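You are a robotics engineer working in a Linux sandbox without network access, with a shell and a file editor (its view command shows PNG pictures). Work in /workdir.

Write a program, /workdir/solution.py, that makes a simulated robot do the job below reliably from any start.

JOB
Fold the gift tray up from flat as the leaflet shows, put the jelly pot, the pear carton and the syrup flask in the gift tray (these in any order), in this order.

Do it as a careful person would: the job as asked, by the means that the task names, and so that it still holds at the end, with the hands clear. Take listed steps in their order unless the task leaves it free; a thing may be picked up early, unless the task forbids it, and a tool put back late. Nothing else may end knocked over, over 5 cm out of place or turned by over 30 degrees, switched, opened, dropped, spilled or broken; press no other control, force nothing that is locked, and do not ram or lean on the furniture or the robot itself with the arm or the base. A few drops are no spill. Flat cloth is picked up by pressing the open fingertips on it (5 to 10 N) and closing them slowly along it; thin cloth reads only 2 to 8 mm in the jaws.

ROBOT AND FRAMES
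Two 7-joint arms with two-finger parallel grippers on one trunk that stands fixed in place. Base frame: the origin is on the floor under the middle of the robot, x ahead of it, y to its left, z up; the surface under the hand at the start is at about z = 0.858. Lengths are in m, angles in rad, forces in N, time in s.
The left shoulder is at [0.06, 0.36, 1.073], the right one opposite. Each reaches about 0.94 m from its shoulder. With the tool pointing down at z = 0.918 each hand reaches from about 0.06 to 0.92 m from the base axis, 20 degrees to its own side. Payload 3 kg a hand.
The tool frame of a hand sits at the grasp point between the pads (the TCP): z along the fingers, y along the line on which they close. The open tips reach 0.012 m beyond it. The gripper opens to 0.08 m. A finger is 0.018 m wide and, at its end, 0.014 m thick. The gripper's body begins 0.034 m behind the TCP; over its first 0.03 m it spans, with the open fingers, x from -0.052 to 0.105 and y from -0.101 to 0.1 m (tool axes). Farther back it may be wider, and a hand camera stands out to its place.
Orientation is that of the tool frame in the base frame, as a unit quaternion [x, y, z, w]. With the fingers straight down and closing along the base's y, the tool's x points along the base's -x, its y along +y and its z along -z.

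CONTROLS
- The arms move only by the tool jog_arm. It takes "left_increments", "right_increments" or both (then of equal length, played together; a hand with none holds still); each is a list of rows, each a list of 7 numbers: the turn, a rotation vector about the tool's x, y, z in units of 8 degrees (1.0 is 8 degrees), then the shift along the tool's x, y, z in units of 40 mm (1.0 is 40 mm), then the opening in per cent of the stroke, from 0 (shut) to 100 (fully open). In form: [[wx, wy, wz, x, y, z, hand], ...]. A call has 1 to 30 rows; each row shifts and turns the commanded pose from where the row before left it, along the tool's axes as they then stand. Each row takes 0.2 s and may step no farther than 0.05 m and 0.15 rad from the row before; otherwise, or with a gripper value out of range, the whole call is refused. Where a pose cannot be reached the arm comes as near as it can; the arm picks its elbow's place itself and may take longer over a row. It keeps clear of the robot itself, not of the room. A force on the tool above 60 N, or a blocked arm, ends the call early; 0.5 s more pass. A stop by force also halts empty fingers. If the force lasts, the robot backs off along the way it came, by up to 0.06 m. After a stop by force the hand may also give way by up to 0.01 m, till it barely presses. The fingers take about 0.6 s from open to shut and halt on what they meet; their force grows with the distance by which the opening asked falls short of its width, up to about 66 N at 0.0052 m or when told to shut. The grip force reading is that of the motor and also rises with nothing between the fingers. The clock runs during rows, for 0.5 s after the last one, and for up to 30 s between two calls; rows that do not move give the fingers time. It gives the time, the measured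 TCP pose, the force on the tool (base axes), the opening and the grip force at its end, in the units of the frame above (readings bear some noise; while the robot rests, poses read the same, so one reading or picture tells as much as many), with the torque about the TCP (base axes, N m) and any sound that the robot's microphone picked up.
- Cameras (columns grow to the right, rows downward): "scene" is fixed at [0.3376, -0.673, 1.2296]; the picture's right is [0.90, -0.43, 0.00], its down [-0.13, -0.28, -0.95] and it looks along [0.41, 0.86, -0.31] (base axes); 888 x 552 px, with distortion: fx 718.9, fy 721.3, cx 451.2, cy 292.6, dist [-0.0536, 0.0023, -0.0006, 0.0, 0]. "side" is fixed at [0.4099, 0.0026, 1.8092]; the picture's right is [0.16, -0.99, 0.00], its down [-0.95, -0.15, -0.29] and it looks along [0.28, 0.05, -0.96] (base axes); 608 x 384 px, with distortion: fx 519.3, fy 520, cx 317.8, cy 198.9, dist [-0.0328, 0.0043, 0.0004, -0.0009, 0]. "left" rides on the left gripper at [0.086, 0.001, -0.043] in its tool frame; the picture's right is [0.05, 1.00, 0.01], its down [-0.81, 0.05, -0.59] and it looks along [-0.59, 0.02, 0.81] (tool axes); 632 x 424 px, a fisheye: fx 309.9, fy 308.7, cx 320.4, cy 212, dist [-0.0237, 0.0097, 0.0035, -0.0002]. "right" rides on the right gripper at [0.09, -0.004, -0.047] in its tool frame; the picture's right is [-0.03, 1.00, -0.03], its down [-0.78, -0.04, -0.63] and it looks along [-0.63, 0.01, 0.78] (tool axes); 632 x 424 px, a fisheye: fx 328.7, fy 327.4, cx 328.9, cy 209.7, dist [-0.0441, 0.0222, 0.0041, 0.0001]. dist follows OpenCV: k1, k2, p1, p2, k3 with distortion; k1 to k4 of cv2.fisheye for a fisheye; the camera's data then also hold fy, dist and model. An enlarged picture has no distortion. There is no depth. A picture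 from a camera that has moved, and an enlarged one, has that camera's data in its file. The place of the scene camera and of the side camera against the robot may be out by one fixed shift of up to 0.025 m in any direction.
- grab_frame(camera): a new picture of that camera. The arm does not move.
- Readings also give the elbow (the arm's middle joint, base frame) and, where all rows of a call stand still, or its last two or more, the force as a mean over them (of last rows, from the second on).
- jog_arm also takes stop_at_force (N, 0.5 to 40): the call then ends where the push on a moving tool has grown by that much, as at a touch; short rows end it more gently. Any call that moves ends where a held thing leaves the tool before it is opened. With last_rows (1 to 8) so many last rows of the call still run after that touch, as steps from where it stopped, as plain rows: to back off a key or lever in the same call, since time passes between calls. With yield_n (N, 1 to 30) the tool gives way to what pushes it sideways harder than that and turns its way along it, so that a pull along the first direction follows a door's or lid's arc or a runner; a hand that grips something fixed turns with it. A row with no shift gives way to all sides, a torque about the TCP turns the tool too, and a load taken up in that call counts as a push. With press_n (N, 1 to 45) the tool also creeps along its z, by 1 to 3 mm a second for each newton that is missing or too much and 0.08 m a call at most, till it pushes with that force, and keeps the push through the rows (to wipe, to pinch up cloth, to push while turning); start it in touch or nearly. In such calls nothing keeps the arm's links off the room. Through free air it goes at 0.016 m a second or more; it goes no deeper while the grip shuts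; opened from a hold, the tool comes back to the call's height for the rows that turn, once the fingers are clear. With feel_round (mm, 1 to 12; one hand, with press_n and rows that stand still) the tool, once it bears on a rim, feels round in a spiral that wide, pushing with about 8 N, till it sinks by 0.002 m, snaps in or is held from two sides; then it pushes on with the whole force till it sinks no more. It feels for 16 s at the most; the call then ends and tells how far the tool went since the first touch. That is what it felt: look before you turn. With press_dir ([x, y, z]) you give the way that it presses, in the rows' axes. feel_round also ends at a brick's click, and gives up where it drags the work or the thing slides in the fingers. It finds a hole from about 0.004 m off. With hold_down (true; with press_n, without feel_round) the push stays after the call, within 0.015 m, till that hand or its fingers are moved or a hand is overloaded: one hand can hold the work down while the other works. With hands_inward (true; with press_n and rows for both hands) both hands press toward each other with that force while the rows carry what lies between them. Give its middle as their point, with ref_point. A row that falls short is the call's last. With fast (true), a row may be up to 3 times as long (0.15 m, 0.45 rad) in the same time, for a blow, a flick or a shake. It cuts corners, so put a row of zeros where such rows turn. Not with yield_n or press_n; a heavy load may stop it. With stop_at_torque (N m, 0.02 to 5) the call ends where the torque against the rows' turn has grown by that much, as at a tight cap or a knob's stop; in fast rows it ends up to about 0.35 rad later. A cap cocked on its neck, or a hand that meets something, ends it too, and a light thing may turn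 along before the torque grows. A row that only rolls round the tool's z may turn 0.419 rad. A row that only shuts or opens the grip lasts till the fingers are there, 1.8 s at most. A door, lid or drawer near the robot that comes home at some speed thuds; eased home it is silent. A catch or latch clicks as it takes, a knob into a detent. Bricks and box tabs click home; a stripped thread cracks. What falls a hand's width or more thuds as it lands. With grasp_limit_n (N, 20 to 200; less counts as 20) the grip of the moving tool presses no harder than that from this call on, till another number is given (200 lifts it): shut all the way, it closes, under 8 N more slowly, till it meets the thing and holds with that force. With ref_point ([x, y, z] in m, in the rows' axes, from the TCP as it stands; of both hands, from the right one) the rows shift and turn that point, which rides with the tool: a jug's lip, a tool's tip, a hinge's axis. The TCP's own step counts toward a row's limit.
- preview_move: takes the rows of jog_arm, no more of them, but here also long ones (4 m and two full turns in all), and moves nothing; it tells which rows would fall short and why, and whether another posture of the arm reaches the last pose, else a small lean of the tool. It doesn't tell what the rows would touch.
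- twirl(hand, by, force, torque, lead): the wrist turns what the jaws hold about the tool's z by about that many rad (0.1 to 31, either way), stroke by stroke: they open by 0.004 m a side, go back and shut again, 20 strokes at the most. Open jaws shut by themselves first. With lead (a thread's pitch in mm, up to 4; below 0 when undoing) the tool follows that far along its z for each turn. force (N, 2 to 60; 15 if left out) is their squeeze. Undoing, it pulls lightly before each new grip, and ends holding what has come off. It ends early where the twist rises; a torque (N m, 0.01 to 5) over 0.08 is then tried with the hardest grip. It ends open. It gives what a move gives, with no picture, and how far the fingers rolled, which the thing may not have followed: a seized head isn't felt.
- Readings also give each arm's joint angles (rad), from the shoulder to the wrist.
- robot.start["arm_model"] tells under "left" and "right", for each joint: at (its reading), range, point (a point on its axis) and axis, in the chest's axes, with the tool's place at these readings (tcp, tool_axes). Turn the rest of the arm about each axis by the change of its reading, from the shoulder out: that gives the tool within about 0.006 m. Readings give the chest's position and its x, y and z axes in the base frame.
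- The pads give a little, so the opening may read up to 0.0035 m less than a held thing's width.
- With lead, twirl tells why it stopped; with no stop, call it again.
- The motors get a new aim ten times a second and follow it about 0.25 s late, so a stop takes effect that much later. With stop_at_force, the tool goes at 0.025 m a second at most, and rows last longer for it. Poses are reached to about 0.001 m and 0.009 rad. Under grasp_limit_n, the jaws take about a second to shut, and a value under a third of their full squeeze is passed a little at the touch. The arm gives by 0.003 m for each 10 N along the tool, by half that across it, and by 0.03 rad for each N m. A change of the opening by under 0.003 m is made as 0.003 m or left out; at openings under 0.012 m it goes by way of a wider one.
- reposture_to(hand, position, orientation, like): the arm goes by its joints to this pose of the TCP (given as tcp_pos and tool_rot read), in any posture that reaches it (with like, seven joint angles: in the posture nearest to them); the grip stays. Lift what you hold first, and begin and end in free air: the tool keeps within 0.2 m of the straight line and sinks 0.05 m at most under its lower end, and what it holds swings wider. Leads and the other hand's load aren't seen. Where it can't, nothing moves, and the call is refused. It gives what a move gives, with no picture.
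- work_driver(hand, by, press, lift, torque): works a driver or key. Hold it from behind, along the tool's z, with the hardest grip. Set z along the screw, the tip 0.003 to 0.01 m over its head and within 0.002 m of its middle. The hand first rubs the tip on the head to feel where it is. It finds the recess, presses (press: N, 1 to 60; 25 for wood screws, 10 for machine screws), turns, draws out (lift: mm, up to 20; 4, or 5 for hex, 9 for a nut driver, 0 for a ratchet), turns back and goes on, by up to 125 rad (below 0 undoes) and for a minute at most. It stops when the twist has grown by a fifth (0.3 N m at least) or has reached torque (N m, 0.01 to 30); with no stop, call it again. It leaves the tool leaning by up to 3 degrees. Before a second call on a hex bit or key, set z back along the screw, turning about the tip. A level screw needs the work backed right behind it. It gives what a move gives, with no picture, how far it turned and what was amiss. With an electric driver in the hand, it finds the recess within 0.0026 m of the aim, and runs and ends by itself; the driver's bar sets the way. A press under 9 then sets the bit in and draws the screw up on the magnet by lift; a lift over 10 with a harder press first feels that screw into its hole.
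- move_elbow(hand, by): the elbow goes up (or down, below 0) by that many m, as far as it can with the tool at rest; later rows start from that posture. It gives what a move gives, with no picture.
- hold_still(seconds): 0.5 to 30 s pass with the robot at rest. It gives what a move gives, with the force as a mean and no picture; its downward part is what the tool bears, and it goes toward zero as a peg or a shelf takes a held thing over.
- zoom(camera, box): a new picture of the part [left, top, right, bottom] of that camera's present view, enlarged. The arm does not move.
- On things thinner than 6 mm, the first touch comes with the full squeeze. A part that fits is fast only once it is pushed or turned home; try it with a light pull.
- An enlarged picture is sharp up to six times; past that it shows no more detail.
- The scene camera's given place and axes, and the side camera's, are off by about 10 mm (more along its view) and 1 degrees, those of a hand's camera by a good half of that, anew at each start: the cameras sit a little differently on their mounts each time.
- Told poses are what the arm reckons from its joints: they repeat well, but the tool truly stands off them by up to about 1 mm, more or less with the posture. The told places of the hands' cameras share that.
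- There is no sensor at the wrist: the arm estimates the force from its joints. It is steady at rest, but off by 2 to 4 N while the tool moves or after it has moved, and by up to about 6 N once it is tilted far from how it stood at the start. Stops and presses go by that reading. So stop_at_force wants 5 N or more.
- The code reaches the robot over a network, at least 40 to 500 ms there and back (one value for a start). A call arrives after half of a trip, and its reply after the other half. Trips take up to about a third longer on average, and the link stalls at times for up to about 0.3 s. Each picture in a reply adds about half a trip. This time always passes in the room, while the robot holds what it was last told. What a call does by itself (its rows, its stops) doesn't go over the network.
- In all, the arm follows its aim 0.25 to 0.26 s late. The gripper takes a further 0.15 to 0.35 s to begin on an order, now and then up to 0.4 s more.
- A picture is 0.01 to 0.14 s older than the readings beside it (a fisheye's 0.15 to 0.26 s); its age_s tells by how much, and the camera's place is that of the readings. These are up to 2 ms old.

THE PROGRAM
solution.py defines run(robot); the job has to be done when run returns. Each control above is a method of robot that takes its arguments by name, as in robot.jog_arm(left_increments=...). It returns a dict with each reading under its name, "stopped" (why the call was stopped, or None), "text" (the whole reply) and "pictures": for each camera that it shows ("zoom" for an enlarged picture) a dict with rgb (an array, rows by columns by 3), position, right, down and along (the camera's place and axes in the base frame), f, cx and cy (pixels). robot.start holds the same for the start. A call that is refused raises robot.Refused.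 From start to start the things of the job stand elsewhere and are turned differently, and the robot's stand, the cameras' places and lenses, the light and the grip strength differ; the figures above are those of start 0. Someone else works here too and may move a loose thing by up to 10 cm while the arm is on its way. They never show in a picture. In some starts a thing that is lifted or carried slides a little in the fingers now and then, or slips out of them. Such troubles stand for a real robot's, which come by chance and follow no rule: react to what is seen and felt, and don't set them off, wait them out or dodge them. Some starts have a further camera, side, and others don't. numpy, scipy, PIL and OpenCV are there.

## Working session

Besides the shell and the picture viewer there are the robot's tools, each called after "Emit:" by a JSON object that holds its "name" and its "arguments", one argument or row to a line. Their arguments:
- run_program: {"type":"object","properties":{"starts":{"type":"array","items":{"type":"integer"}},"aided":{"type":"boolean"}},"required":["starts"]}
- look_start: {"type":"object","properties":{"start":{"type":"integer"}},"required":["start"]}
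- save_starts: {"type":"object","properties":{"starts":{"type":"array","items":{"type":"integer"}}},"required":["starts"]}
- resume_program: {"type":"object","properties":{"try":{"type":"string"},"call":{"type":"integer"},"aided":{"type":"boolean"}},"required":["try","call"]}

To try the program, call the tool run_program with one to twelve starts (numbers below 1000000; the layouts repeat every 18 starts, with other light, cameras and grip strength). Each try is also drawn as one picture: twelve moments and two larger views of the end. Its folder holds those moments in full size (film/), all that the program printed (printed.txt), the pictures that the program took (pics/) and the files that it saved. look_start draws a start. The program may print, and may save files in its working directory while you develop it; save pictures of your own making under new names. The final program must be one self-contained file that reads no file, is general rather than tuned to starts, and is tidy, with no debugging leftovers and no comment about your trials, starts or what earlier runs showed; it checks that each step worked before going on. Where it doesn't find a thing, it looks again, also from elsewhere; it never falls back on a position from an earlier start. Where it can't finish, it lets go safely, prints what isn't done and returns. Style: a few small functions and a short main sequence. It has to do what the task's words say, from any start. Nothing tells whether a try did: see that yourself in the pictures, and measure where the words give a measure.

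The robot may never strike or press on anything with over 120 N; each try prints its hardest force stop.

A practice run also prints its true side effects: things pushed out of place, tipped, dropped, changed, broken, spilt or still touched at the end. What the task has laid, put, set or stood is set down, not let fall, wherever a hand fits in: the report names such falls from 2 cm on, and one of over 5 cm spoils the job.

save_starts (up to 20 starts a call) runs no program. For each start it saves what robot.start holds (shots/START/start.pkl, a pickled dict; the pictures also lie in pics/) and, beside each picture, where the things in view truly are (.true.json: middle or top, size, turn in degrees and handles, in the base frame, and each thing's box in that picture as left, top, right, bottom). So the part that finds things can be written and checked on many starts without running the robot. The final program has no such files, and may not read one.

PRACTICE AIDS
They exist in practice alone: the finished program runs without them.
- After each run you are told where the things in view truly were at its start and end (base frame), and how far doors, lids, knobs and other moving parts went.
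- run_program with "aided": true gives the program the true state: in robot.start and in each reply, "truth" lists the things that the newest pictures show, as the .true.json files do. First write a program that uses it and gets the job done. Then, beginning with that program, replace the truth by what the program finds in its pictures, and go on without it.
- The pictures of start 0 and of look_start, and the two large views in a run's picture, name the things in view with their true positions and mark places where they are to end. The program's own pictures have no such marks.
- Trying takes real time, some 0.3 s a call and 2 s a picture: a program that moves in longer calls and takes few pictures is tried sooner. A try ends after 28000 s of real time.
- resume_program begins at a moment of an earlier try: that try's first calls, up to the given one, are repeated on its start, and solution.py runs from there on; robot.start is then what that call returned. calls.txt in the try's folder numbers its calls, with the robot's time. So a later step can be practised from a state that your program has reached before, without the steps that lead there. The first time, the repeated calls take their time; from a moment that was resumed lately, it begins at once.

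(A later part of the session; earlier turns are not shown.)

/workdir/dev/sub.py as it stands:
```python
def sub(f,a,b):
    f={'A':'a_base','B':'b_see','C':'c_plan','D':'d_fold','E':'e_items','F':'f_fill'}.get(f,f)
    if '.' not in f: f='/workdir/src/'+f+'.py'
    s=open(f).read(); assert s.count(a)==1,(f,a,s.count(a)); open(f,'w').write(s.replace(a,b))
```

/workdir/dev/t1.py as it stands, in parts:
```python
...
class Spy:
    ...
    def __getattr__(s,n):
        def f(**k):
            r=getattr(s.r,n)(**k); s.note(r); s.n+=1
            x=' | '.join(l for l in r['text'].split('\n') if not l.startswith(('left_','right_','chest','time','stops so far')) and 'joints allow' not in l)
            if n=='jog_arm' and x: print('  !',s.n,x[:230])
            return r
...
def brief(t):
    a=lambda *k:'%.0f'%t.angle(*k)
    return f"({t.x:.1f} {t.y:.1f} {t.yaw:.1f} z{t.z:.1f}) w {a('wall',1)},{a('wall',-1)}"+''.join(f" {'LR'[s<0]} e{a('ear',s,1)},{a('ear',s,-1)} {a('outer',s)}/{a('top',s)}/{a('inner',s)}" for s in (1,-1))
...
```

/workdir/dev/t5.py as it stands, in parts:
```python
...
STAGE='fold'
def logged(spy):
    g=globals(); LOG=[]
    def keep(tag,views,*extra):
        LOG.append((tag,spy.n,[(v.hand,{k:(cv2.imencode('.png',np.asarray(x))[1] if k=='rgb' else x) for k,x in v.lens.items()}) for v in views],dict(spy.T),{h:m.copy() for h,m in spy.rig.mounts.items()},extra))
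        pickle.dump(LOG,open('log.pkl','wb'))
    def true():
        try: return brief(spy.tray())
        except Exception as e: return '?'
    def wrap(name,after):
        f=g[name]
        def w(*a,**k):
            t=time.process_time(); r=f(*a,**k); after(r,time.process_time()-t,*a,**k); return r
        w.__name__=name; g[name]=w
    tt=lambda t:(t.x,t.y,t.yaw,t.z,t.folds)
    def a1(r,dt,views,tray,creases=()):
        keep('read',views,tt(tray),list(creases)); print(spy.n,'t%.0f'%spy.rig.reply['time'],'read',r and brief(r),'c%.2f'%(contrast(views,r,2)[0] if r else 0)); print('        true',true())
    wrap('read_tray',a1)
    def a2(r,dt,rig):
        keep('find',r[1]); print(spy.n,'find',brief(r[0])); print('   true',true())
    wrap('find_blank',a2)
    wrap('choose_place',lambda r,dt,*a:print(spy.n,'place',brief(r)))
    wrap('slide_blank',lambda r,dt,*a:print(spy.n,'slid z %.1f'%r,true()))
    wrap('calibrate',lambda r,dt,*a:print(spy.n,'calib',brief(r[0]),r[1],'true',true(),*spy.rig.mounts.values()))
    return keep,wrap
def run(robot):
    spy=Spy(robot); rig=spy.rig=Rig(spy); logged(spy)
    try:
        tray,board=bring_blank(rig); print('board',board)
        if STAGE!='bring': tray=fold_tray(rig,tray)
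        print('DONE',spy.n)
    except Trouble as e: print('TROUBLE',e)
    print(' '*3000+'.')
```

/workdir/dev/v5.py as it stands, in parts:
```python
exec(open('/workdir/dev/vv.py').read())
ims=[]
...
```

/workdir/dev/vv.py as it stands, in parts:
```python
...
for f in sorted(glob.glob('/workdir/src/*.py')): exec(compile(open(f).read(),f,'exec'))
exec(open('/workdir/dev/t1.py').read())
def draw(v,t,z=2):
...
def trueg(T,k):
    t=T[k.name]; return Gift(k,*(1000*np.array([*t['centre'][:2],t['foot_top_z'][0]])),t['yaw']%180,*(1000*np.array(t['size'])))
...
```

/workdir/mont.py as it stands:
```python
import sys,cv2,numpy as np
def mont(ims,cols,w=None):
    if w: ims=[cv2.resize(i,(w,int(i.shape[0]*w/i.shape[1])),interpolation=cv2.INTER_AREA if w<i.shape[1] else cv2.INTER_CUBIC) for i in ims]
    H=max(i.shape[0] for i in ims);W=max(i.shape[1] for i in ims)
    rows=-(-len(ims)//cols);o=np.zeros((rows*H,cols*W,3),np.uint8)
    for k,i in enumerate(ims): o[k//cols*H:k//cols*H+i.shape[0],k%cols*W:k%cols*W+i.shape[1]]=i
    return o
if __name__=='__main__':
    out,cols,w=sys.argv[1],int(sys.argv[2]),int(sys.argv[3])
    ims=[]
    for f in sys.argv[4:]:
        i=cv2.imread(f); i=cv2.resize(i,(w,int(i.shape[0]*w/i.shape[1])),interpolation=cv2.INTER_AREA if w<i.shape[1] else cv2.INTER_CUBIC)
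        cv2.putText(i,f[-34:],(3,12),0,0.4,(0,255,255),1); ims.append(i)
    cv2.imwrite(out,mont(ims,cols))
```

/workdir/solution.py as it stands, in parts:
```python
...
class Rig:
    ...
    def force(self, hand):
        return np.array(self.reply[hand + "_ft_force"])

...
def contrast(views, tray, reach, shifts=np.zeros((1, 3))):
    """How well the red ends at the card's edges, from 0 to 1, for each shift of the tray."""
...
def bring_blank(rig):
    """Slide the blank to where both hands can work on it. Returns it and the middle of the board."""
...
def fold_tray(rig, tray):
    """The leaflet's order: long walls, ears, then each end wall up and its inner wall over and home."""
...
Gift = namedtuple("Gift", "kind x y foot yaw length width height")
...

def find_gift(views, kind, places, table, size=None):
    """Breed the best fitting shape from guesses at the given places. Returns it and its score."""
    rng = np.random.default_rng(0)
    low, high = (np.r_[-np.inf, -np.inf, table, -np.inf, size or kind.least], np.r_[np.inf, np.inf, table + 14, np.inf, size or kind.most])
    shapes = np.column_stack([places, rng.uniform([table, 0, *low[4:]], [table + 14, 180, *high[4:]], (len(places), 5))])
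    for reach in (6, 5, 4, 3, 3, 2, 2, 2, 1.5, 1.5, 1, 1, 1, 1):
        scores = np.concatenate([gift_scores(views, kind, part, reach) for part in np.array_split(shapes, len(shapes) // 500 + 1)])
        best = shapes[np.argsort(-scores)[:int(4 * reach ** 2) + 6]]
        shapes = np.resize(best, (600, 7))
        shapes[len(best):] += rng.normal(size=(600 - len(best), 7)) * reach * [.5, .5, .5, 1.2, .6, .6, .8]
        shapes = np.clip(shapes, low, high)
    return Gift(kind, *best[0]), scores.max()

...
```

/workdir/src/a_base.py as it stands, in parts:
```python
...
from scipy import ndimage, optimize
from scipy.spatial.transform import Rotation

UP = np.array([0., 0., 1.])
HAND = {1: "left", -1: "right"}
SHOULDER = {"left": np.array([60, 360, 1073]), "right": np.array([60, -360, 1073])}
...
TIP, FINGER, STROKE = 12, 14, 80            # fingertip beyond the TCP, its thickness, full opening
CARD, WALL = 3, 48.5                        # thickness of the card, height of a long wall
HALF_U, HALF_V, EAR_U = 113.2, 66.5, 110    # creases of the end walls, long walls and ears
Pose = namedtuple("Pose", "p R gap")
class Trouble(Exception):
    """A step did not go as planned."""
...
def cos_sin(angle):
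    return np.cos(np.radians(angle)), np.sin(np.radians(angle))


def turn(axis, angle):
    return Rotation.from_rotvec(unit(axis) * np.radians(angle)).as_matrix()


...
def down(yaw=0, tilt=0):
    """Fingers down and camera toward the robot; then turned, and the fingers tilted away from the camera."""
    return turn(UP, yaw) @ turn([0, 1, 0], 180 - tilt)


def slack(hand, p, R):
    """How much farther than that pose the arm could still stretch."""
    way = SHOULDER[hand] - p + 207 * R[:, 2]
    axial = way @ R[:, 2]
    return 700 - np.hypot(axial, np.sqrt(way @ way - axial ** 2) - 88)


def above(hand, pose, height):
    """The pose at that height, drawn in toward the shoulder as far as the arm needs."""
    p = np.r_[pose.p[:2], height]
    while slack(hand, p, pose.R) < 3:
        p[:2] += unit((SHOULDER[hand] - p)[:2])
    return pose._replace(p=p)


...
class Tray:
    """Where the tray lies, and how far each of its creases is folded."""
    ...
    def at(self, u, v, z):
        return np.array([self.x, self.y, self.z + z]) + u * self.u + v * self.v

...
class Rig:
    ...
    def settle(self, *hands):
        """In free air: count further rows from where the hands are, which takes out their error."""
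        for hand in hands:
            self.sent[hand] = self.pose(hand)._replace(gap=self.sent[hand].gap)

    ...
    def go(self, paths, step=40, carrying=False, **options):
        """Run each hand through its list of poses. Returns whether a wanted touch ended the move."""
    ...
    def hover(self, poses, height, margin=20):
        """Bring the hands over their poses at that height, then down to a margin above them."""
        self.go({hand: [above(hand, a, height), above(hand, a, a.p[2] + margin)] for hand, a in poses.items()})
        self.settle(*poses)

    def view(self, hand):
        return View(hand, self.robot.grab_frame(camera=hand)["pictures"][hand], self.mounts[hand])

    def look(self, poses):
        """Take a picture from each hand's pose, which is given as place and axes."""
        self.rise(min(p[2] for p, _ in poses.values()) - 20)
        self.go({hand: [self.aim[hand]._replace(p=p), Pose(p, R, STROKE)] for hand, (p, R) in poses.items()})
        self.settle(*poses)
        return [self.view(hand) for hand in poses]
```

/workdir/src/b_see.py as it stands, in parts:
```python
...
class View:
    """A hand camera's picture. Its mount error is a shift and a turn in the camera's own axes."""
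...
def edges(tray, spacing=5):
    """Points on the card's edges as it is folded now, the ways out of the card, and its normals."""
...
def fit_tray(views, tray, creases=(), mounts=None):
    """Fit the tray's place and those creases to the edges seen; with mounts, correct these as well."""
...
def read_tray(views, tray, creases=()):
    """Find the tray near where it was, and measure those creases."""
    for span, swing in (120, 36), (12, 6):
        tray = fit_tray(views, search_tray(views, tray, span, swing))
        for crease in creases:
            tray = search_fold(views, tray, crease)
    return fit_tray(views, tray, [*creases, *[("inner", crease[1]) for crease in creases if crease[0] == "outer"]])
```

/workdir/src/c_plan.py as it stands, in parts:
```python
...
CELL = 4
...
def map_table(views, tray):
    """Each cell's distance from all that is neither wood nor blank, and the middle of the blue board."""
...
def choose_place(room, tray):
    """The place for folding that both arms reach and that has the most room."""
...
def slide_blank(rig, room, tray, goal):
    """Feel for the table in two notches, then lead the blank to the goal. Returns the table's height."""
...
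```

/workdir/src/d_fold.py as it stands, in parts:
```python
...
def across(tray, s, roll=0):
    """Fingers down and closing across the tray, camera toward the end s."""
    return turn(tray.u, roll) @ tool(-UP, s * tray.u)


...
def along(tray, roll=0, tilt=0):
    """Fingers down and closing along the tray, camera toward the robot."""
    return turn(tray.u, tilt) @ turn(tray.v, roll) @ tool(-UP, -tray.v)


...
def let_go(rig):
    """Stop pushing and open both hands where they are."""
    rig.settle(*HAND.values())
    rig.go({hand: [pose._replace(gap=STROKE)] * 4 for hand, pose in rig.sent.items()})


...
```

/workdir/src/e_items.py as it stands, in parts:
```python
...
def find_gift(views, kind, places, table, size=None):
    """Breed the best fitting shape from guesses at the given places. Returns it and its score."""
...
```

View /tmp/a.png

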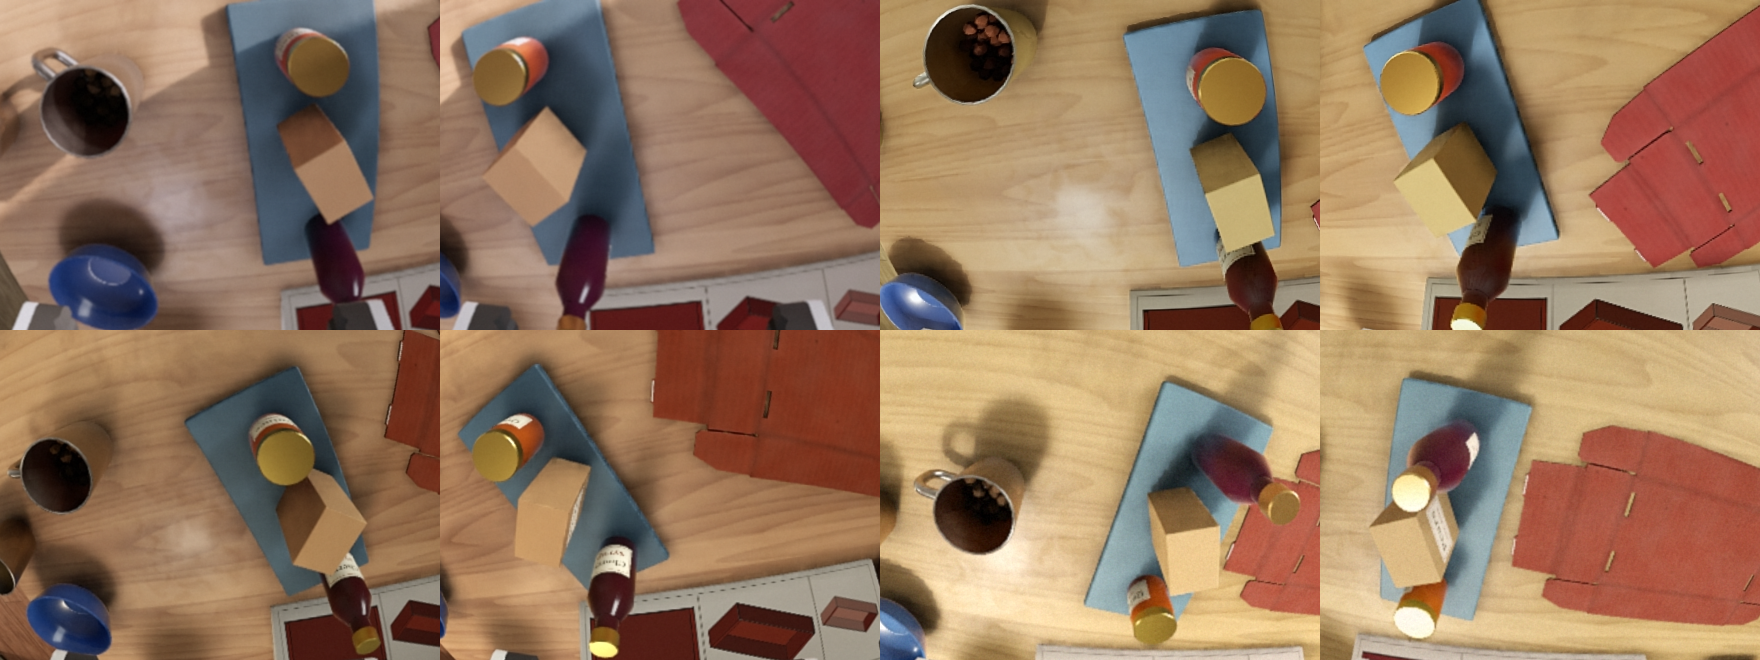

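```bash
cd /workdir && python3 - <<'EOF'
import sys; sys.path.insert(0,'dev')
from sub import sub
sub('E','+ OFFS)','+ 12)'); sub('E','[-SUR, 1, -SUR], steps / (steps + SAT)','[-.3, 1, -.3], steps / (steps + .12)')
sub('C','''def map_table(views, tray):
    """Each cell's distance from all that is neither wood nor blank, and the middle of the blue board."""''','''def map_table(views, tray):
    """Find the blue board, and all else on the table that is neither wood nor blank."""''')
sub('C','''    return room, cells[board].mean(0) if board.any() else tray.at(0, 0, 0) - [0, 300, 0]
''','''    clutter = cells[taken & (room > -3 * CELL) & (CELL * ndimage.distance_transform_edt(~board) > 40)]
    return Table(room, cells[board].mean(0) if board.any() else tray.at(0, 0, 0) - [0, 300, 0], clutter)
''')
sub('C','''

def find_blank''','''
# Each cell's distance from the nearest thing, the middle of the board, and points on the other things' feet.
Table = namedtuple("Table", "room board clutter")


def find_blank''')
sub('C','''        room, board = map_table(views, tray)
        goal = choose_place(room, tray)''','''        table = map_table(views, tray)
        goal = choose_place(table.room, tray)''')
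sub('C','slide_blank(rig, room, tray, goal)\n            tray','slide_blank(rig, table.room, tray, goal)\n            tray')
sub('C','return tray, board','return tray, table')
sub('C','Returns it and the middle of the board.','Returns it and the map of the table.')
sub('C','taken & (room > -3 * CELL) & (CELL','taken & (CELL')
sub('C','> 40)]\n','> 40)][::3]\n')
EOF
cat > src/f_fill.py <<'EOF'


# ---------------------------------------------------------------- filling the tray

SPOTS = [(64, 22), (-64, 22), (0, -22)]     # as (u, v), in the order in which they are filled
HAND_BOXES = [((-30, -101, -300), (30, 101, -34)), ((-52, -45, -300), (105, 45, -30))]
Grip = namedtuple("Grip", "yaw tilt depth")


def hull(gift):
    """Points round a gift, ring by ring from its foot to its top."""
    radii, levels = np.transpose(gift.kind.profile or [(1, 0), (1, 1)])
    ring = np.column_stack([*cos_sin(np.arange(0, 360, 15)), np.zeros(24)])
    ring *= gift.length / 2 if gift.kind.profile else [gift.length / 2, gift.width / 2, 0] / abs(ring).max(1, keepdims=True)
    rings = [ring * np.interp(t, levels, radii) + t * gift.height * UP for t in np.linspace(0, 1, 11)]
    return np.concatenate(rings) @ turn(UP, gift.yaw).T + gift[1:4]


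def in_tray(tray, gift):
    return (abs(tray.local(hull(gift))[:, :2]) < [HALF_U, HALF_V + 3]).all()


def span(gift, grip):
    """How wide the gift is between the pads."""
    if gift.kind.profile:
        return gift.length * gift.kind.profile[-1][0]
    return np.abs(cos_sin(grip.yaw - gift.yaw)) @ [gift.width, gift.length]


def around(gift, grip, lift=0):
    """The right hand round the gift's top, a little open."""
    p = np.array([gift.x, gift.y, gift.foot + gift.height + TIP - grip.depth + lift])
    return Pose(p, down(grip.yaw, grip.tilt), min(span(gift, grip) + 26, STROKE))


def hand_room(pose, points):
    """How far the hand keeps from those points."""
    local = (points - pose.p) @ pose.R
    fingers = (-12, -pose.gap / 2 - 20, -34), (12, pose.gap / 2 + 20, TIP)
    return min(np.maximum(low - local, local - high).max(1).min() for low, high in [fingers, *HAND_BOXES])


def grip_worth(gift, grip, obstacles):
    """Room and reach to spare, as far as they count; a straight wrist is preferred."""
    pose = around(gift, grip)
    twist = abs(grip.yaw - np.degrees(np.arctan2(*(pose.p - SHOULDER["right"])[1::-1])))
    reach = slack("right", pose.p + 75 * UP, pose.R)
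    return min(hand_room(pose, obstacles), 3 * reach, 140 - twist, 15) - twist / 60


def plan_move(tray, gift, spot, obstacles):
    """The best way to take a gift and stand it near a spot, as (worth, grip, gift then, grip then)."""
    def room_round(placed):
        return distance.cdist(hull(placed)[:24, :2], obstacles[:, :2]).min()

    obstacles = obstacles[distance.cdist(obstacles, [gift[1:4], tray.at(0, 0, 0)]).min(1) < 260]
    yaws = np.arange(-105, 170, 15) if gift.kind.profile else gift.yaw % 90 + np.arange(-180, 91, 90)
    plans = []
    for tilt, depth in product((0, 12, 25), (24, 17)):
        ease, grip = max((grip_worth(gift, grip, obstacles) - (span(gift, grip) > gift.width + 8), grip)
                         for grip in (Grip(yaw, tilt, depth) for yaw in yaws))
        for du, dv, yaw in product((-6, 0, 6), (-8, 0), tray.yaw + np.arange(-90, 136, 45 if gift.kind.profile else 90)):
            placed = Gift(gift.kind, *tray.at(spot[0] + du, spot[1] + dv * np.sign(spot[1]), CARD), gift.yaw + yaw - grip.yaw, *gift[5:])
            final = grip._replace(yaw=yaw)
            eases = ease, grip_worth(placed, final, obstacles), min(room_round(placed), 18) - 3
            plans.append((min(eases) + sum(eases) / 5 + depth / 2 - tilt / 6 - (abs(du) - dv) / 50, grip, placed, final))
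    return max(plans, key=lambda plan: plan[0])


def places_near(point, reach, spacing=6):
    ticks = np.arange(-reach, reach + 1, spacing)
    return np.array(list(product(ticks, ticks))) + point[:2]


def take(rig, gift, grip):
    """Make sure from close by that the gift is still there, and grip it gently. Returns it as seen."""
    over = above("right", around(gift, grip), gift.foot + gift.height + 75)
    rig.hover({"right": over._replace(gap=STROKE)}, rig.aim["right"].p[2], 0)
    seen, score = find_gift([rig.view("right")], gift.kind, places_near(gift[1:3], 60, 4), (gift.foot, gift.foot), gift[5:])
    if np.hypot(seen.x - gift.x, seen.y - gift.y) > 8:
        raise Trouble("it is no longer where it was")
    pose = around(seen, grip)
    rig.go({"right": [around(seen, grip, grip.depth + 25)]})
    rig.settle("right")
    if rig.go({"right": [pose]}, step=5, stop_at_force=7):
        raise Trouble("the hand met something")
    rig.go({"right": [pose._replace(gap=0)] * 3}, grasp_limit_n=20)
    if abs(rig.pose("right").gap - span(gift, grip)) > 7:
        raise Trouble("it is not between the fingers")
    return seen


def carry(rig, gift, grip, placed, final, obstacles):
    """Carry the gift over its new place, no higher than what is in the way calls for."""
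    line = np.linspace(gift[1:3], placed[1:3], 30)
    aside = distance.cdist(obstacles[:, :2], line).min(1)
    foot = 20 + max(obstacles[aside < gift.length, 2].max(initial=gift.foot),
                    obstacles[aside < 130, 2].max(initial=0) - gift.height + 2 * grip.tilt)
    halfway = gift._replace(x=line[15, 0], y=line[15, 1]), grip._replace(yaw=(grip.yaw + final.yaw) / 2)
    path = [around(gift, grip, 10), *(around(g, how, foot - g.foot) for g, how in ((gift, grip), halfway, (placed, final)))]
    rig.go({"right": [above("right", pose, pose.p[2])._replace(gap=0) for pose in path]}, step=25, carrying=True)
    rig.settle("right")
    if rig.pose("right").gap < span(gift, grip) - 9:
        raise Trouble("it has slipped out")


def set_down(rig, placed, grip):
    """Lower the gift until it is felt to stand, then open the hand."""
    rig.go({"right": [around(placed, grip, 65)._replace(gap=0)]}, step=25, carrying=True)
    rig.go({"right": [around(placed, grip, -15)._replace(gap=0)]}, step=5, carrying=True, stop_at_force=6)
    rig.go({"right": [rig.aim["right"]._replace(gap=around(placed, grip).gap)] * 3})


def survey(rig, tray, table, gifts):
    """Look at the tray and the board from three sides each. Returns the tray and the gifts."""
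    over = {"left": tray.at(30, 0, 260), "right": np.r_[table.board[:2], tray.z + 270]}
    inner, outer = zip(*[rig.look({hand: above(hand, Pose(p - 30 * turn(UP, yaw)[:, 0], down(yaw), 0), p[2])[:2]
                                   for hand, p in over.items()}) for yaw in (90, 0, -80)])
    tray = read_tray(inner, tray)
    found = {}
    for kind in KINDS:
        size = gifts[kind.name][5:] if gifts else None
        tries = [find_gift(outer, kind, places_near(table.board, 210), (tray.z, tray.z + 13), size)]
        if gifts:
            tries.append(find_gift(inner, kind, places_near(tray.at(0, 0, 0), 120), (tray.z, tray.z + 6), size))
        found[kind.name] = max(tries, key=lambda pair: pair[1])[0]
    return tray, found


def push_tray(rig, tray, way):
    """Shove the finished tray toward the right arm with both fingers of the left hand."""
    def fingers(u):
        return Pose(tray.at(u, 0, 22 + TIP), across(tray, 1), STROKE)

    rig.hover({"left": fingers(150)}, rig.aim["left"].p[2], 0)
    rig.go({"left": [fingers(124 - way), fingers(145 - way)]}, step=5, stop_at_force=12)
    return Tray(*tray.at(-way, 0, 0)[:2], tray.yaw, tray.z, tray.folds)


def fill_tray(rig, tray, table):
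    """Bring over one gift after the other, and look at everything anew after each."""
    if tray.y > 200:
        rig.go({"right": [Pose(tray.at(-420, 0, 270), along(tray), STROKE)]})
        tray = push_tray(rig, tray, tray.y - 180)
    gifts = {}
    for _ in range(9):
        tray, gifts = survey(rig, tray, table, gifts)
        waiting = [gift for gift in gifts.values() if not in_tray(tray, gift)]
        if not waiting:
            return
        fixed = [edges(tray)[0], table.clutter + 60 * UP, table.clutter + 120 * UP]
        options = [(gift, np.concatenate(fixed + [hull(g) for g in gifts.values() if g is not gift])) for gift in waiting]
        plans = [(*plan_move(tray, gift, SPOTS[-len(waiting)], obstacles), gift, obstacles) for gift, obstacles in options]
        _, grip, placed, final, gift, obstacles = max(plans, key=lambda plan: min(plan[0], 22))
        try:
            gift = take(rig, gift, grip)
            rig.go({"left": [Pose(tray.at(330, 0, 240), across(tray, 1), STROKE)]}, carrying=True)
            carry(rig, gift, grip, placed, final, obstacles)
            set_down(rig, placed, final)
        except Trouble as trouble:
            print(f"Moving the {gift.kind.name} broke off: {trouble}")
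            let_go(rig)
    raise Trouble("not all gifts are in the tray")
EOF
sed -i 's/^from scipy.spatial.transform import Rotation/from scipy.spatial import distance\nfrom scipy.spatial.transform import Rotation/' src/a_base.py
cat > /tmp/p.py <<'EOF'
exec(open('/workdir/dev/vv.py').read())
for s in (0,4,5,9,10,12,16,17):
    L=pickle.load(open(f'/workdir/runs/061_start{s}/log.pkl','rb'))
    mounts={h:np.zeros(6) for h in HAND.values()}
    vs=[View(h,p,mounts[h]) for e in L if e['tag']=='survey' for h,p in e['pics'].items()]
    t=Tray(**L[2]['tray']); fit_tray(vs,t,mounts=mounts); table=map_table(vs,t); g=choose_place(table.room,t)
    tray=Tray(g.x+15,min(g.y,180),g.yaw,g.z,{k:90 for s_ in (1,-1) for k in [('wall',s_),('ear',s_,1),('ear',s_,-1),('outer',s_),('top',s_),('inner',s_)]})
    gifts={k.name:trueg(L[5]['T'],k) for k in KINDS}; o=f'{s:2}'; t0=time.time()
    for n in (3,2,1):
        waiting=[g for g in gifts.values() if not in_tray(tray,g)]
        fixed = [edges(tray)[0], table.clutter + 60 * UP, table.clutter + 120 * UP]
        options = [(gift, np.concatenate(fixed + [hull(g) for g in gifts.values() if g is not gift])) for gift in waiting]
        plans = [(*plan_move(tray, gift, SPOTS[-len(waiting)], obstacles), gift, obstacles) for gift, obstacles in options]
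        w, grip, placed, final, gift, obstacles = max(plans, key=lambda plan: min(plan[0], 22))
        gifts[gift.kind.name]=placed
        o+=f' | {gift.kind.name[-5:]} {[int(p[0]) for p in plans]} y{grip.yaw:.0f}>{final.yaw:.0f} t{grip.tilt} d{grip.depth} r{hand_room(around(gift,grip),obstacles):.0f},{hand_room(around(placed,final),obstacles):.0f}'
    print(o,'%.1f'%(time.time()-t0))
EOF
python3 /tmp/p.py
```

```text
 0 | arton [18, 34, 35] y-18>-5 t0 d24 r17,20 | flask [21, 35] y15>40 t0 d24 r45,49 | y pot [8] y30>-5 t0 d24 r81,-7 0.6
 4 | arton [16, 29, 33] y-49>-10 t12 d24 r15,13 | flask [20, 35] y15>35 t0 d24 r51,40 | y pot [19] y30>-10 t25 d24 r50,7 0.7
 5 | arton [20, 23, 33] y48>85 t12 d24 r8,9 | flask [20, 35] y15>40 t0 d24 r50,39 | y pot [20] y15>-5 t12 d24 r35,7 0.7
 9 | arton [18, 31, 33] y34>80 t0 d24 r27,12 | y pot [22, 35] y30>35 t0 d24 r33,4 | flask [35] y30>35 t0 d24 r49,32 0.7
10 | arton [18, 27, 33] y28>0 t0 d24 r9,9 | y pot [22, 33] y15>45 t0 d24 r43,4 | flask [33] y15>45 t12 d24 r62,38 0.7
12 | arton [18, 27, 33] y-5>-10 t0 d24 r11,9 | flask [20, 35] y15>35 t0 d24 r49,49 | y pot [14] y30>-55 t0 d24 r39,-1 0.6
16 | arton [16, 31, 33] y74>85 t12 d24 r15,16 | y pot [22, 33] y15>40 t0 d24 r70,4 | flask [33] y15>40 t12 d24 r63,27 0.6
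17 | flask [17, 19, 35] y15>55 t0 d24 r25,64 | arton [17, 27] y-77>100 t0 d24 r11,15 | y pot [16] y0>55 t0 d17 r34,2 0.7
```

```bash
cd /workdir && python3 - <<'EOF'
import sys; sys.path.insert(0,'dev')
from sub import sub
sub('F','''Grip = namedtuple("Grip", "yaw tilt depth")''','''Grip = namedtuple("Grip", "yaw tilt depth play")
Move = namedtuple("Move", "cost gift grip placed final obstacles")''')
sub('F','span(gift, grip) + 26, STROKE','span(gift, grip) + grip.play, STROKE')
sub('F','''    """The best way to take a gift and stand it near a spot, as (worth, grip, gift then, grip then)."""''','''    """The easiest way to take a gift and stand it near a spot in the tray."""''')
sub('F','Grip(yaw, tilt, depth) for','Grip(yaw, tilt, depth, 26) for')
sub('F','''for du, dv, yaw in product((-6, 0, 6), (-8, 0), tray''','''for du, share, yaw in product((-6, 0, 6), (0, .5, 1), tray''')
sub('F','spot[1] + dv * np.sign(spot[1]), CARD','spot[1] * share, CARD')
sub('F','grip._replace(yaw=yaw)','grip._replace(yaw=yaw, play=12)')
sub('F','''            plans.append((min(eases) + sum(eases) / 5 + depth / 2 - tilt / 6 - (abs(du) - dv) / 50, grip, placed, final))
    return max(plans, key=lambda plan: plan[0])
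''','''            worth = min(eases) + sum(eases) / 5 + depth / 2 - tilt / 5 - abs(du) / 50 + share
            moves.append(Move(np.exp(-worth / 4), gift, grip, placed, final, obstacles))
    return min(moves, key=lambda move: move.cost)


def next_move(tray, table, gifts):
    """The first move of the order that is easiest as a whole."""
    waiting = [gift for gift in gifts.values() if not in_tray(tray, gift)]
    fixed, moves = [edges(tray)[0], table.clutter + 60 * UP, table.clutter + 120 * UP], []
    for gift in waiting:
        move = plan_move(tray, gift, SPOTS[-len(waiting)], np.concatenate(fixed + [hull(g) for g in gifts.values() if g is not gift]))
        later = next_move(tray, table, {**gifts, gift.kind.name: move.placed}).cost if len(waiting) > 1 else 0
        moves.append(move._replace(cost=move.cost + later))
    return min(moves, key=lambda move: move.cost)
''')
sub('F','    plans = []\n','    moves = []\n')
s=open('src/f_fill.py').read()
a=s.index('        waiting = [gift for gift in gifts.values() if not in_tray(tray, gift)]\n        if not'); b=s.index('        try:\n            gift = take')
s=s[:a]+'''        if all(in_tray(tray, gift) for gift in gifts.values()):
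            return
        _, gift, grip, placed, final, obstacles = next_move(tray, table, gifts)
'''+s[b:]
open('src/f_fill.py','w').write(s)
s=open('/tmp/p.py').read()
a=s.index('        waiting=['); b=s.index('        gifts[gift.kind.name]')
s=s[:a]+'        w, gift, grip, placed, final, obstacles = next_move(tray, table, gifts)\n'+s[b:]
open('/tmp/p.py','w').write(s.replace('{[int(p[0]) for p in plans]}','{tray.local(np.array(placed[1:4]))[:2].round().astype(int)}'))
EOF
python3 /tmp/p.py
```

```text
 0 | arton [64 11] y-18>-5 t0 d24 r17,21 | y pot [-64   0] y30>85 t0 d24 r40,17 | flask [  0 -22] y15>40 t0 d24 r45,20 2.2
 4 | arton [58 22] y-49>-10 t12 d24 r15,13 | y pot [-64   0] y30>80 t0 d24 r48,16 | flask [  0 -22] y15>35 t0 d24 r51,26 3.0
 5 | arton [58  0] y48>85 t12 d24 r8,20 | y pot [-64   0] y15>85 t0 d24 r35,16 | flask [ -6 -22] y15>40 t0 d24 r50,32 3.1
 9 | arton [58  0] y34>80 t0 d24 r27,20 | y pot [-64   0] y30>80 t0 d24 r33,19 | flask [ -6 -22] y30>35 t0 d24 r49,32 2.9
10 | arton [58  0] y28>90 t12 d24 r16,20 | y pot [-64   0] y15>90 t0 d24 r43,17 | flask [ -6 -22] y15>45 t12 d24 r62,35 2.9
12 | arton [58  0] y-5>80 t0 d24 r11,19 | y pot [-64   0] y30>80 t0 d24 r39,16 | flask [ -6 -22] y15>35 t0 d24 r49,36 2.7
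16 | arton [58 22] y74>-5 t12 d24 r15,16 | y pot [-64   0] y15>85 t0 d24 r70,19 | flask [ -6 -22] y15>40 t12 d24 r63,28 2.8
17 | flask [64 22] y15>55 t0 d24 r25,64 | y pot [-64   0] y120>100 t12 d17 r10,19 | arton [ -6 -22] y-77>100 t12 d24 r36,11 3.3
```

```bash
cd /workdir && python3 - <<'EOF'
import sys; sys.path.insert(0,'dev')
from sub import sub
sub('E','def find_gift(views, kind, places, table, size=None):','def find_gift(views, kind, places, feet, size=None):')
sub('E','np.r_[-np.inf, -np.inf, table, -np.inf, size or kind.least], np.r_[np.inf, np.inf, table + 14, np.inf, size or kind.most]','np.r_[-np.inf, -np.inf, feet[0], -np.inf, size or kind.least], np.r_[np.inf, np.inf, feet[1], np.inf, size or kind.most]')
sub('E','rng.uniform([table, 0, *low[4:]], [table + 14, 180','rng.uniform([feet[0], 0, *low[4:]], [feet[1], 180')
sub('F','''            gift = take(rig, gift, grip)
            rig.go({"left": [Pose(tray.at(330, 0, 240), across(tray, 1), STROKE)]}, carrying=True)
''','''            rig.go({"left": [Pose(tray.at(330, 0, 240), across(tray, 1), STROKE)]})
            gift = take(rig, gift, grip)
''')
sub('dev/t5.py','''    return keep,wrap''','''    def a3(r,dt,views,kind,places,feet,size=None):
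        if len(views)==1 or kind is KINDS[0]: keep('gift',views,kind.name,places.mean(0),feet,size)
        g,sc=r; q=spy.T[kind.name]; d=np.array([g.x,g.y,g.foot,g.foot+g.height,g.length])-1000*np.array([*q['centre'][:2],*q['foot_top_z'],q['size'][0]])
        print(spy.n,' gift',kind.name,len(views),'%.2f'%sc,d.round().astype(int),'' if kind.profile else 'y%.0f'%((g.yaw-q['yaw']+90)%180-90))
    wrap('find_gift',a3)
    wrap('take',lambda r,dt,rig,gift,grip:print(spy.n,'took',gift.kind.name,np.array(grip),'gap %.1f/%.1f'%(rig.pose('right').gap,span(gift,grip)),rig.reply['right_grasp_force']))
    wrap('set_down',lambda r,dt,rig,g,grip:print(spy.n,'set',rig.pose('right').p-around(g,grip).p,rig.force('right')))
    return keep,wrap''')
sub('dev/t5.py',"""tray,board=bring_blank(rig); print('board',board)
        if STAGE!='bring': tray=fold_tray(rig,tray)""","""tray,table=bring_blank(rig)
        tray=fold_tray(rig,tray); print('FOLDED',spy.n)
        pickle.dump((vars(tray),tuple(table),rig.mounts),open('state.pkl','wb'))
        fill_tray(rig,tray,table)""")
sub('dev/t5.py','''    def a1(r,dt,views,tray,creases=()):
        keep('read',views,tt(tray),list(creases)); print(spy.n,'t%.0f'%spy.rig.reply['time'],'read',r and brief(r),'c%.2f'%(contrast(views,r,2)[0] if r else 0)); print('        true',true())
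    wrap('read_tray',a1)''','''    last={}
    def a1(r,dt,views,tray,creases=()):
        if last.get('n')!=spy.n: keep('read',views,tt(tray),list(creases))
        last.update(n=spy.n,views=views)
    wrap('read_tray',a1)
    def told(r,name):
        q=spy.tray(); print(spy.n,name,'err',np.array([r.x-q.x,r.y-q.y,r.yaw-q.yaw]),'c%.2f'%contrast(last['views'],r,2)[0],true()); print('        read',brief(r))
    wrap('try_step',lambda r,dt,rig,tray,step,*a:told(r,step.__name__))
    wrap('survey',lambda r,dt,*a:told(r[0],'survey'))''')
sub('dev/t1.py',"if n=='jog_arm' and x: print('  !',s.n,x[:230])","if n=='jog_arm' and x: print('   .' if 'as was asked' in x or 'left the tool' in x else '  !',s.n,x[:230])")
EOF
cat src/*.py dev/t1.py dev/t5.py > solution.py
```

```text
(no output)
```

Emit:
{"name": "run_program", "arguments": {
  "starts": [4,1,17],
  "aided": true
}}

```text
start 4: the program ran to its end; ended at 304 s after 124 calls; force stops 0; side effects: none; picture: runs/073_start4/film.png
truly, at the start (base frame, m): gift tray middle [0.735, 0.206, 0.857], turned 65.0 degrees; jelly pot middle [0.551, -0.071, 0.899], turned -104.0 degrees; gift tray inside top [0.732, 0.208, 0.859], turned 65.0 degrees; pear carton middle [0.633, -0.087, 0.912], turned -139.0 degrees; syrup flask middle [0.704, -0.12, 0.931], turned -46.0 degrees; hazelnut cup middle [0.58, -0.33, 0.893], turned -176.0 degrees; gift tray right board middle [0.627, -0.096, 0.862], turned -106.0 degrees; gift tray back wall middle [0.653, 0.244, 0.857], turned to 0.0 degrees (shut 90.0, open 0.0); gift tray right back ear middle [0.713, 0.37, 0.857], turned to 0.0 degrees (shut 90.0, open 0.0); juice glass middle [0.744, 0.541, 0.898], turned 78.0 degrees; gift tray right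 outer wall middle [0.794, 0.331, 0.857], turned to 0.0 degrees (shut 90.0, open 0.0); gift tray right wall top middle [0.805, 0.355, 0.857], turned to 0.0 degrees (shut 90.0, open 0.0); gift tray left back ear middle [0.596, 0.118, 0.857], turned to 0.0 degrees (shut 90.0, open 0.0); gift tray right inner wall middle [0.816, 0.38, 0.857], turned to 0.0 degrees (shut 90.0, open 0.0); oat cup middle [0.598, -0.469, 0.893], turned -160.0 degrees; gift tray left inner wall middle [0.654, 0.032, 0.857], turned to 0.0 degrees (shut 90.0, open 0.0)
truly, at the end (base frame, m): gift tray middle [0.529, 0.304, 0.857], turned 76.0 degrees; jelly pot middle [0.551, -0.071, 0.899], turned -104.0 degrees; gift tray inside top [0.525, 0.305, 0.859], turned 76.0 degrees; pear carton middle [0.633, -0.087, 0.912], turned -139.0 degrees; syrup flask middle [0.704, -0.12, 0.931], turned -46.0 degrees; gift tray right front ear middle [0.595, 0.406, 0.884], turned to 81.0 degrees (shut 90.0, open 0.0); gift tray right back ear middle [0.517, 0.425, 0.883], turned to 81.1 degrees (shut 90.0, open 0.0); gift tray left front ear middle [0.541, 0.187, 0.884], turned to 87.2 degrees (shut 90.0, open 0.0); gift tray right outer wall middle [0.561, 0.438, 0.857], turned to 0.0 degrees (shut 90.0, open 0.0); gift tray right wall top middle [0.568, 0.464, 0.857], turned to 0.0 degrees (shut 90.0, open 0.0); gift tray right inner wall middle [0.574, 0.491, 0.857], turned to 0.0 degrees (shut 90.0, open 0.0); gift tray left outer wall middle [0.496, 0.171, 0.857], turned to 0.0 degrees (shut 90.0, open 0.0); gift tray left wall top middle [0.49, 0.144, 0.857], turned to -0.0 degrees (shut 90.0, open 0.0); gift tray left back ear middle [0.412, 0.196, 0.878], turned to -39.4 degrees (shut 90.0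, open 0.0); gift tray left inner wall middle [0.483, 0.118, 0.857], turned to 0.0 degrees (shut 90.0, open 0.0); gift tray front wall middle [0.596, 0.288, 0.881], turned to 82.5 degrees (shut 90.0, open 0.0)
truly, parts that move: gift tray back wall turns from 90 (shut) to 0 (open) degrees: 0 at the start, -0.1 to 161.1 on the way, 84.3 at the end; gift tray right back ear turns from 90 (shut) to 0 (open) degrees: 0 at the start, -78.9 to 157.1 on the way, 81.1 at the end; gift tray right outer wall turns from 90 (shut) to 0 (open) degrees: 0 at the start, 0 to 0.2 on the way, 0 at the end; gift tray right wall top turns from 90 (shut) to 0 (open) degrees: 0 at the start, 0 to 0 on the way, 0 at the end; gift tray left back ear turns from 90 (shut) to 0 (open) degrees: 0 at the start, -78.9 to 0.1 on the way, -39.4 at the end; gift tray right inner wall turns from 90 (shut) to 0 (open) degrees: 0 at the start, 0 to 0 on the way, 0 at the end; gift tray left inner wall turns from 90 (shut) to 0 (open) degrees: 0 at the start, 0 to 0 on the way, 0 at the end; gift tray left wall top turns from 90 (shut) to 0 (open) degrees: 0 at the start, 0 to 0 on the way, -0 at the end
                                                                                                                                                                                                                                                                                                                                                                                                                                                                                                                                                                                                                                                                                                                                                                                                                                                                                                                                                                                                                                                                                                                                                                                                                                                       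                                                                                                                                                                                                                                                                                                                                                                                                                                                                                                                                                                                                                                                                                                                                                                                                                                                                                                                                                                                                                                                                                                                                                                                                                                                                                                                                           .

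start 1: the program ran to its end; ended at 381 s after 148 calls; force stops 0; side effects: none; picture: runs/073_start1/film.png
truly, at the start (base frame, m): gift tray middle [0.554, 0.249, 0.868], turned -74.0 degrees; jelly pot middle [0.554, -0.076, 0.908], turned -97.0 degrees; gift tray inside top [0.558, 0.25, 0.87], turned -74.0 degrees; pear carton middle [0.638, -0.026, 0.921], turned -173.0 degrees; syrup flask middle [0.729, 0.008, 0.944], turned 94.0 degrees; gift tray left front ear middle [0.43, 0.358, 0.868], turned to 0.0 degrees (shut 90.0, open 0.0); gift tray left wall top middle [0.509, 0.407, 0.868], turned to 0.0 degrees (shut 90.0, open 0.0); gift tray left inner wall middle [0.502, 0.433, 0.868], turned to 0.0 degrees (shut 90.0, open 0.0); gift tray left outer wall middle [0.516, 0.381, 0.868], turned to 0.0 degrees (shut 90.0, open 0.0); juice glass middle [0.487, 0.592, 0.909], turned 101.0 degrees; gift tray left back ear middle [0.602, 0.407, 0.868], turned to 0.0 degrees (shut 90.0, open 0.0); gift tray front wall middle [0.467, 0.224, 0.868], turned to 0.0 degrees (shut 90.0, open 0.0); gift tray right board middle [0.642, -0.034, 0.873], turned -70.0 degrees; gift tray right inner wall middle [0.607, 0.064, 0.868], turned to 0.0 degrees (shut 90.0, open 0.0); gift tray back wall middle [0.641, 0.274, 0.868], turned to 0.0 degrees (shut 90.0, open 0.0); hazelnut cup middle [0.612, -0.24, 0.904], turned -112.0 degrees
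truly, at the end (base frame, m): gift tray middle [0.52, 0.297, 0.868], turned -98.0 degrees; jelly pot middle [0.554, -0.076, 0.908], turned -97.0 degrees; gift tray inside top [0.524, 0.296, 0.87], turned -98.0 degrees; pear carton middle [0.638, -0.026, 0.921], turned -173.0 degrees; syrup flask middle [0.729, 0.008, 0.944], turned 94.0 degrees; gift tray left inner wall middle [0.539, 0.43, 0.929], turned to 75.8 degrees (shut 90.0, open 0.0); gift tray left wall top middle [0.541, 0.442, 0.908], turned to 1.9 degrees (shut 90.0, open 0.0); gift tray right back ear middle [0.542, 0.176, 0.894], turned to 78.0 degrees (shut 90.0, open 0.0); gift tray right front ear middle [0.464, 0.19, 0.894], turned to 81.0 degrees (shut 90.0, open 0.0); gift tray left front ear middle [0.497, 0.415, 0.894], turned to 82.7 degrees (shut 90.0, open 0.0); gift tray left outer wall middle [0.538, 0.425, 0.887], turned to 49.7 degrees (shut 90.0, open 0.0); gift tray left back ear middle [0.575, 0.404, 0.894], turned to 82.6 degrees (shut 90.0, open 0.0); gift tray right outer wall middle [0.499, 0.161, 0.868], turned to 0.1 degrees (shut 90.0, open 0.0); gift tray right wall top middle [0.495, 0.134, 0.868], turned to 0.0 degrees (shut 90.0, open 0.0); gift tray right inner wall middle [0.492, 0.107, 0.868], turned to 0.0 degrees (shut 90.0, open 0.0); gift tray front wall middle [0.452, 0.307, 0.892], turned to 84.8 degrees (shut 90.0, open 0.0)
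truly, parts that move: gift tray left front ear turns from 90 (shut) to 0 (open) degrees: 0 at the start, -78.9 to 157 on the way, 82.7 at the end; gift tray left wall top turns from 90 (shut) to 0 (open) degrees: 0 at the start, 0 to 15.6 on the way, 1.9 at the end; gift tray left inner wall turns from 90 (shut) to 0 (open) degrees: 0 at the start, 0 to 132.5 on the way, 75.8 at the end; gift tray left outer wall turns from 90 (shut) to 0 (open) degrees: 0 at the start, -0.1 to 90.6 on the way, 49.7 at the end; gift tray left back ear turns from 90 (shut) to 0 (open) degrees: 0 at the start, -73.9 to 155.9 on the way, 82.6 at the end; gift tray front wall turns from 90 (shut) to 0 (open) degrees: 0 at the start, -0.1 to 161.5 on the way, 84.8 at the end; gift tray right inner wall turns from 90 (shut) to 0 (open) degrees: 0 at the start, 0 to 0 on the way, 0 at the end; gift tray back wall turns from 90 (shut) to 0 (open) degrees: 0 at the start, -0.1 to 159.4 on the way, 84.6 at the end
                                                                                                                                                                                                                                                                                                                                                                                                                                                                                                                                                                                                                                                                                                                                                                                                                                                                                                                                                                                                                                                                                                                                                                                                                                                                                                                                                                                                                                                   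                                                                                                                                                                                                                                                                                                                                                                                                                                                                                                                                                                                                                                                                                                                                                                                                                                                                                                                                                                                                                                                                                                                                               .

start 17: the program ran to its end; ended at 703 s after 255 calls; force stops 1, the hardest at 60 N; side effects: none; picture: runs/073_start17/film.png
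truly, at the start (base frame, m): gift tray middle [0.612, -0.002, 0.852], turned -98.0 degrees; jelly pot middle [0.663, -0.317, 0.896], turned -16.0 degrees; gift tray inside top [0.616, -0.003, 0.853], turned -98.0 degrees; pear carton middle [0.571, -0.303, 0.906], turned -167.0 degrees; syrup flask middle [0.501, -0.273, 0.931], turned 152.0 degrees; gift tray right board middle [0.58, -0.297, 0.857], turned 76.0 degrees; gift tray left front ear middle [0.544, 0.148, 0.852], turned to 0.0 degrees (shut 90.0, open 0.0); hazelnut cup middle [0.543, -0.495, 0.888], turned -112.0 degrees; gift tray front wall middle [0.522, 0.011, 0.852], turned to 0.0 degrees (shut 90.0, open 0.0); gift tray left outer wall middle [0.632, 0.134, 0.852], turned to 0.0 degrees (shut 90.0, open 0.0); gift tray left wall top middle [0.636, 0.161, 0.852], turned to 0.0 degrees (shut 90.0, open 0.0); gift tray left inner wall middle [0.64, 0.188, 0.852], turned to 0.0 degrees (shut 90.0, open 0.0); gift tray right inner wall middle [0.584, -0.192, 0.852], turned to 0.0 degrees (shut 90.0, open 0.0); gift tray right wall top middle [0.588, -0.165, 0.852], turned to 0.0 degrees (shut 90.0, open 0.0); gift tray left back ear middle [0.72, 0.123, 0.852], turned to 0.0 degrees (shut 90.0, open 0.0); gift tray right outer wall middle [0.592, -0.138, 0.852], turned to 0.0 degrees (shut 90.0, open 0.0)
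truly, at the end (base frame, m): gift tray middle [0.531, 0.116, 0.852], turned -81.0 degrees; jelly pot middle [0.541, 0.054, 0.886], turned 87.0 degrees; gift tray inside top [0.535, 0.117, 0.853], turned -81.0 degrees; pear carton middle [0.542, 0.178, 0.896], turned -81.0 degrees; syrup flask middle [0.508, 0.105, 0.921], turned -169.0 degrees; gift tray left wall top middle [0.514, 0.225, 0.9], turned to 89.7 degrees (shut 90.0, open 0.0); gift tray left inner wall middle [0.515, 0.222, 0.876], turned to 89.4 degrees (shut 90.0, open 0.0); gift tray left outer wall middle [0.514, 0.229, 0.876], turned to 89.4 degrees (shut 90.0, open 0.0); gift tray left front ear middle [0.477, 0.22, 0.875], turned to 89.6 degrees (shut 90.0, open 0.0); gift tray left back ear middle [0.551, 0.231, 0.875], turned to 89.6 degrees (shut 90.0, open 0.0); gift tray front wall middle [0.465, 0.106, 0.876], turned to 89.4 degrees (shut 90.0, open 0.0); gift tray back wall middle [0.597, 0.127, 0.876], turned to 89.4 degrees (shut 90.0, open 0.0); gift tray right board middle [0.58, -0.297, 0.857], turned 76.0 degrees; gift tray right wall top middle [0.547, 0.007, 0.9], turned to 88.6 degrees (shut 90.0, open 0.0); gift tray right inner wall middle [0.547, 0.011, 0.877], turned to 90.6 degrees (shut 90.0, open 0.0); gift tray right outer wall middle [0.548, 0.004, 0.876], turned to 89.4 degrees (shut 90.0, open 0.0)
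truly, parts that move: gift tray left front ear turns from 90 (shut) to 0 (open) degrees: 0 at the start, -78.9 to 161.9 on the way, 89.6 at the end; gift tray front wall turns from 90 (shut) to 0 (open) degrees: 0 at the start, -0.1 to 161.5 on the way, 89.4 at the end; gift tray left outer wall turns from 90 (shut) to 0 (open) degrees: 0 at the start, -0.1 to 90.7 on the way, 89.4 at the end; gift tray left wall top turns from 90 (shut) to 0 (open) degrees: 0 at the start, 0 to 90.8 on the way, 89.7 at the end; gift tray left inner wall turns from 90 (shut) to 0 (open) degrees: 0 at the start, 0 to 129.2 on the way, 89.4 at the end; gift tray right inner wall turns from 90 (shut) to 0 (open) degrees: 0 at the start, 0 to 128.5 on the way, 90.6 at the end; gift tray right wall top turns from 90 (shut) to 0 (open) degrees: 0 at the start, 0 to 89.9 on the way, 88.6 at the end; gift tray left back ear turns from 90 (shut) to 0 (open) degrees: 0 at the start, -76.4 to 154.9 on the way, 89.6 at the end
                                                                                                                                                                                                                                                                                                                                                                                                                                                                                                                                                                                                                                                                                                                                                                                                                                                                                                                                                                                                                                                                                                                                                                                                                                                                                                                                                                                                                                        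                                                                                                                                                                                                                                                                                                                                                                                                                                                                                                                                                                                                                                                                                                                                                                                                                                                                                                                                                                                                                                                                                                                                                          .
```

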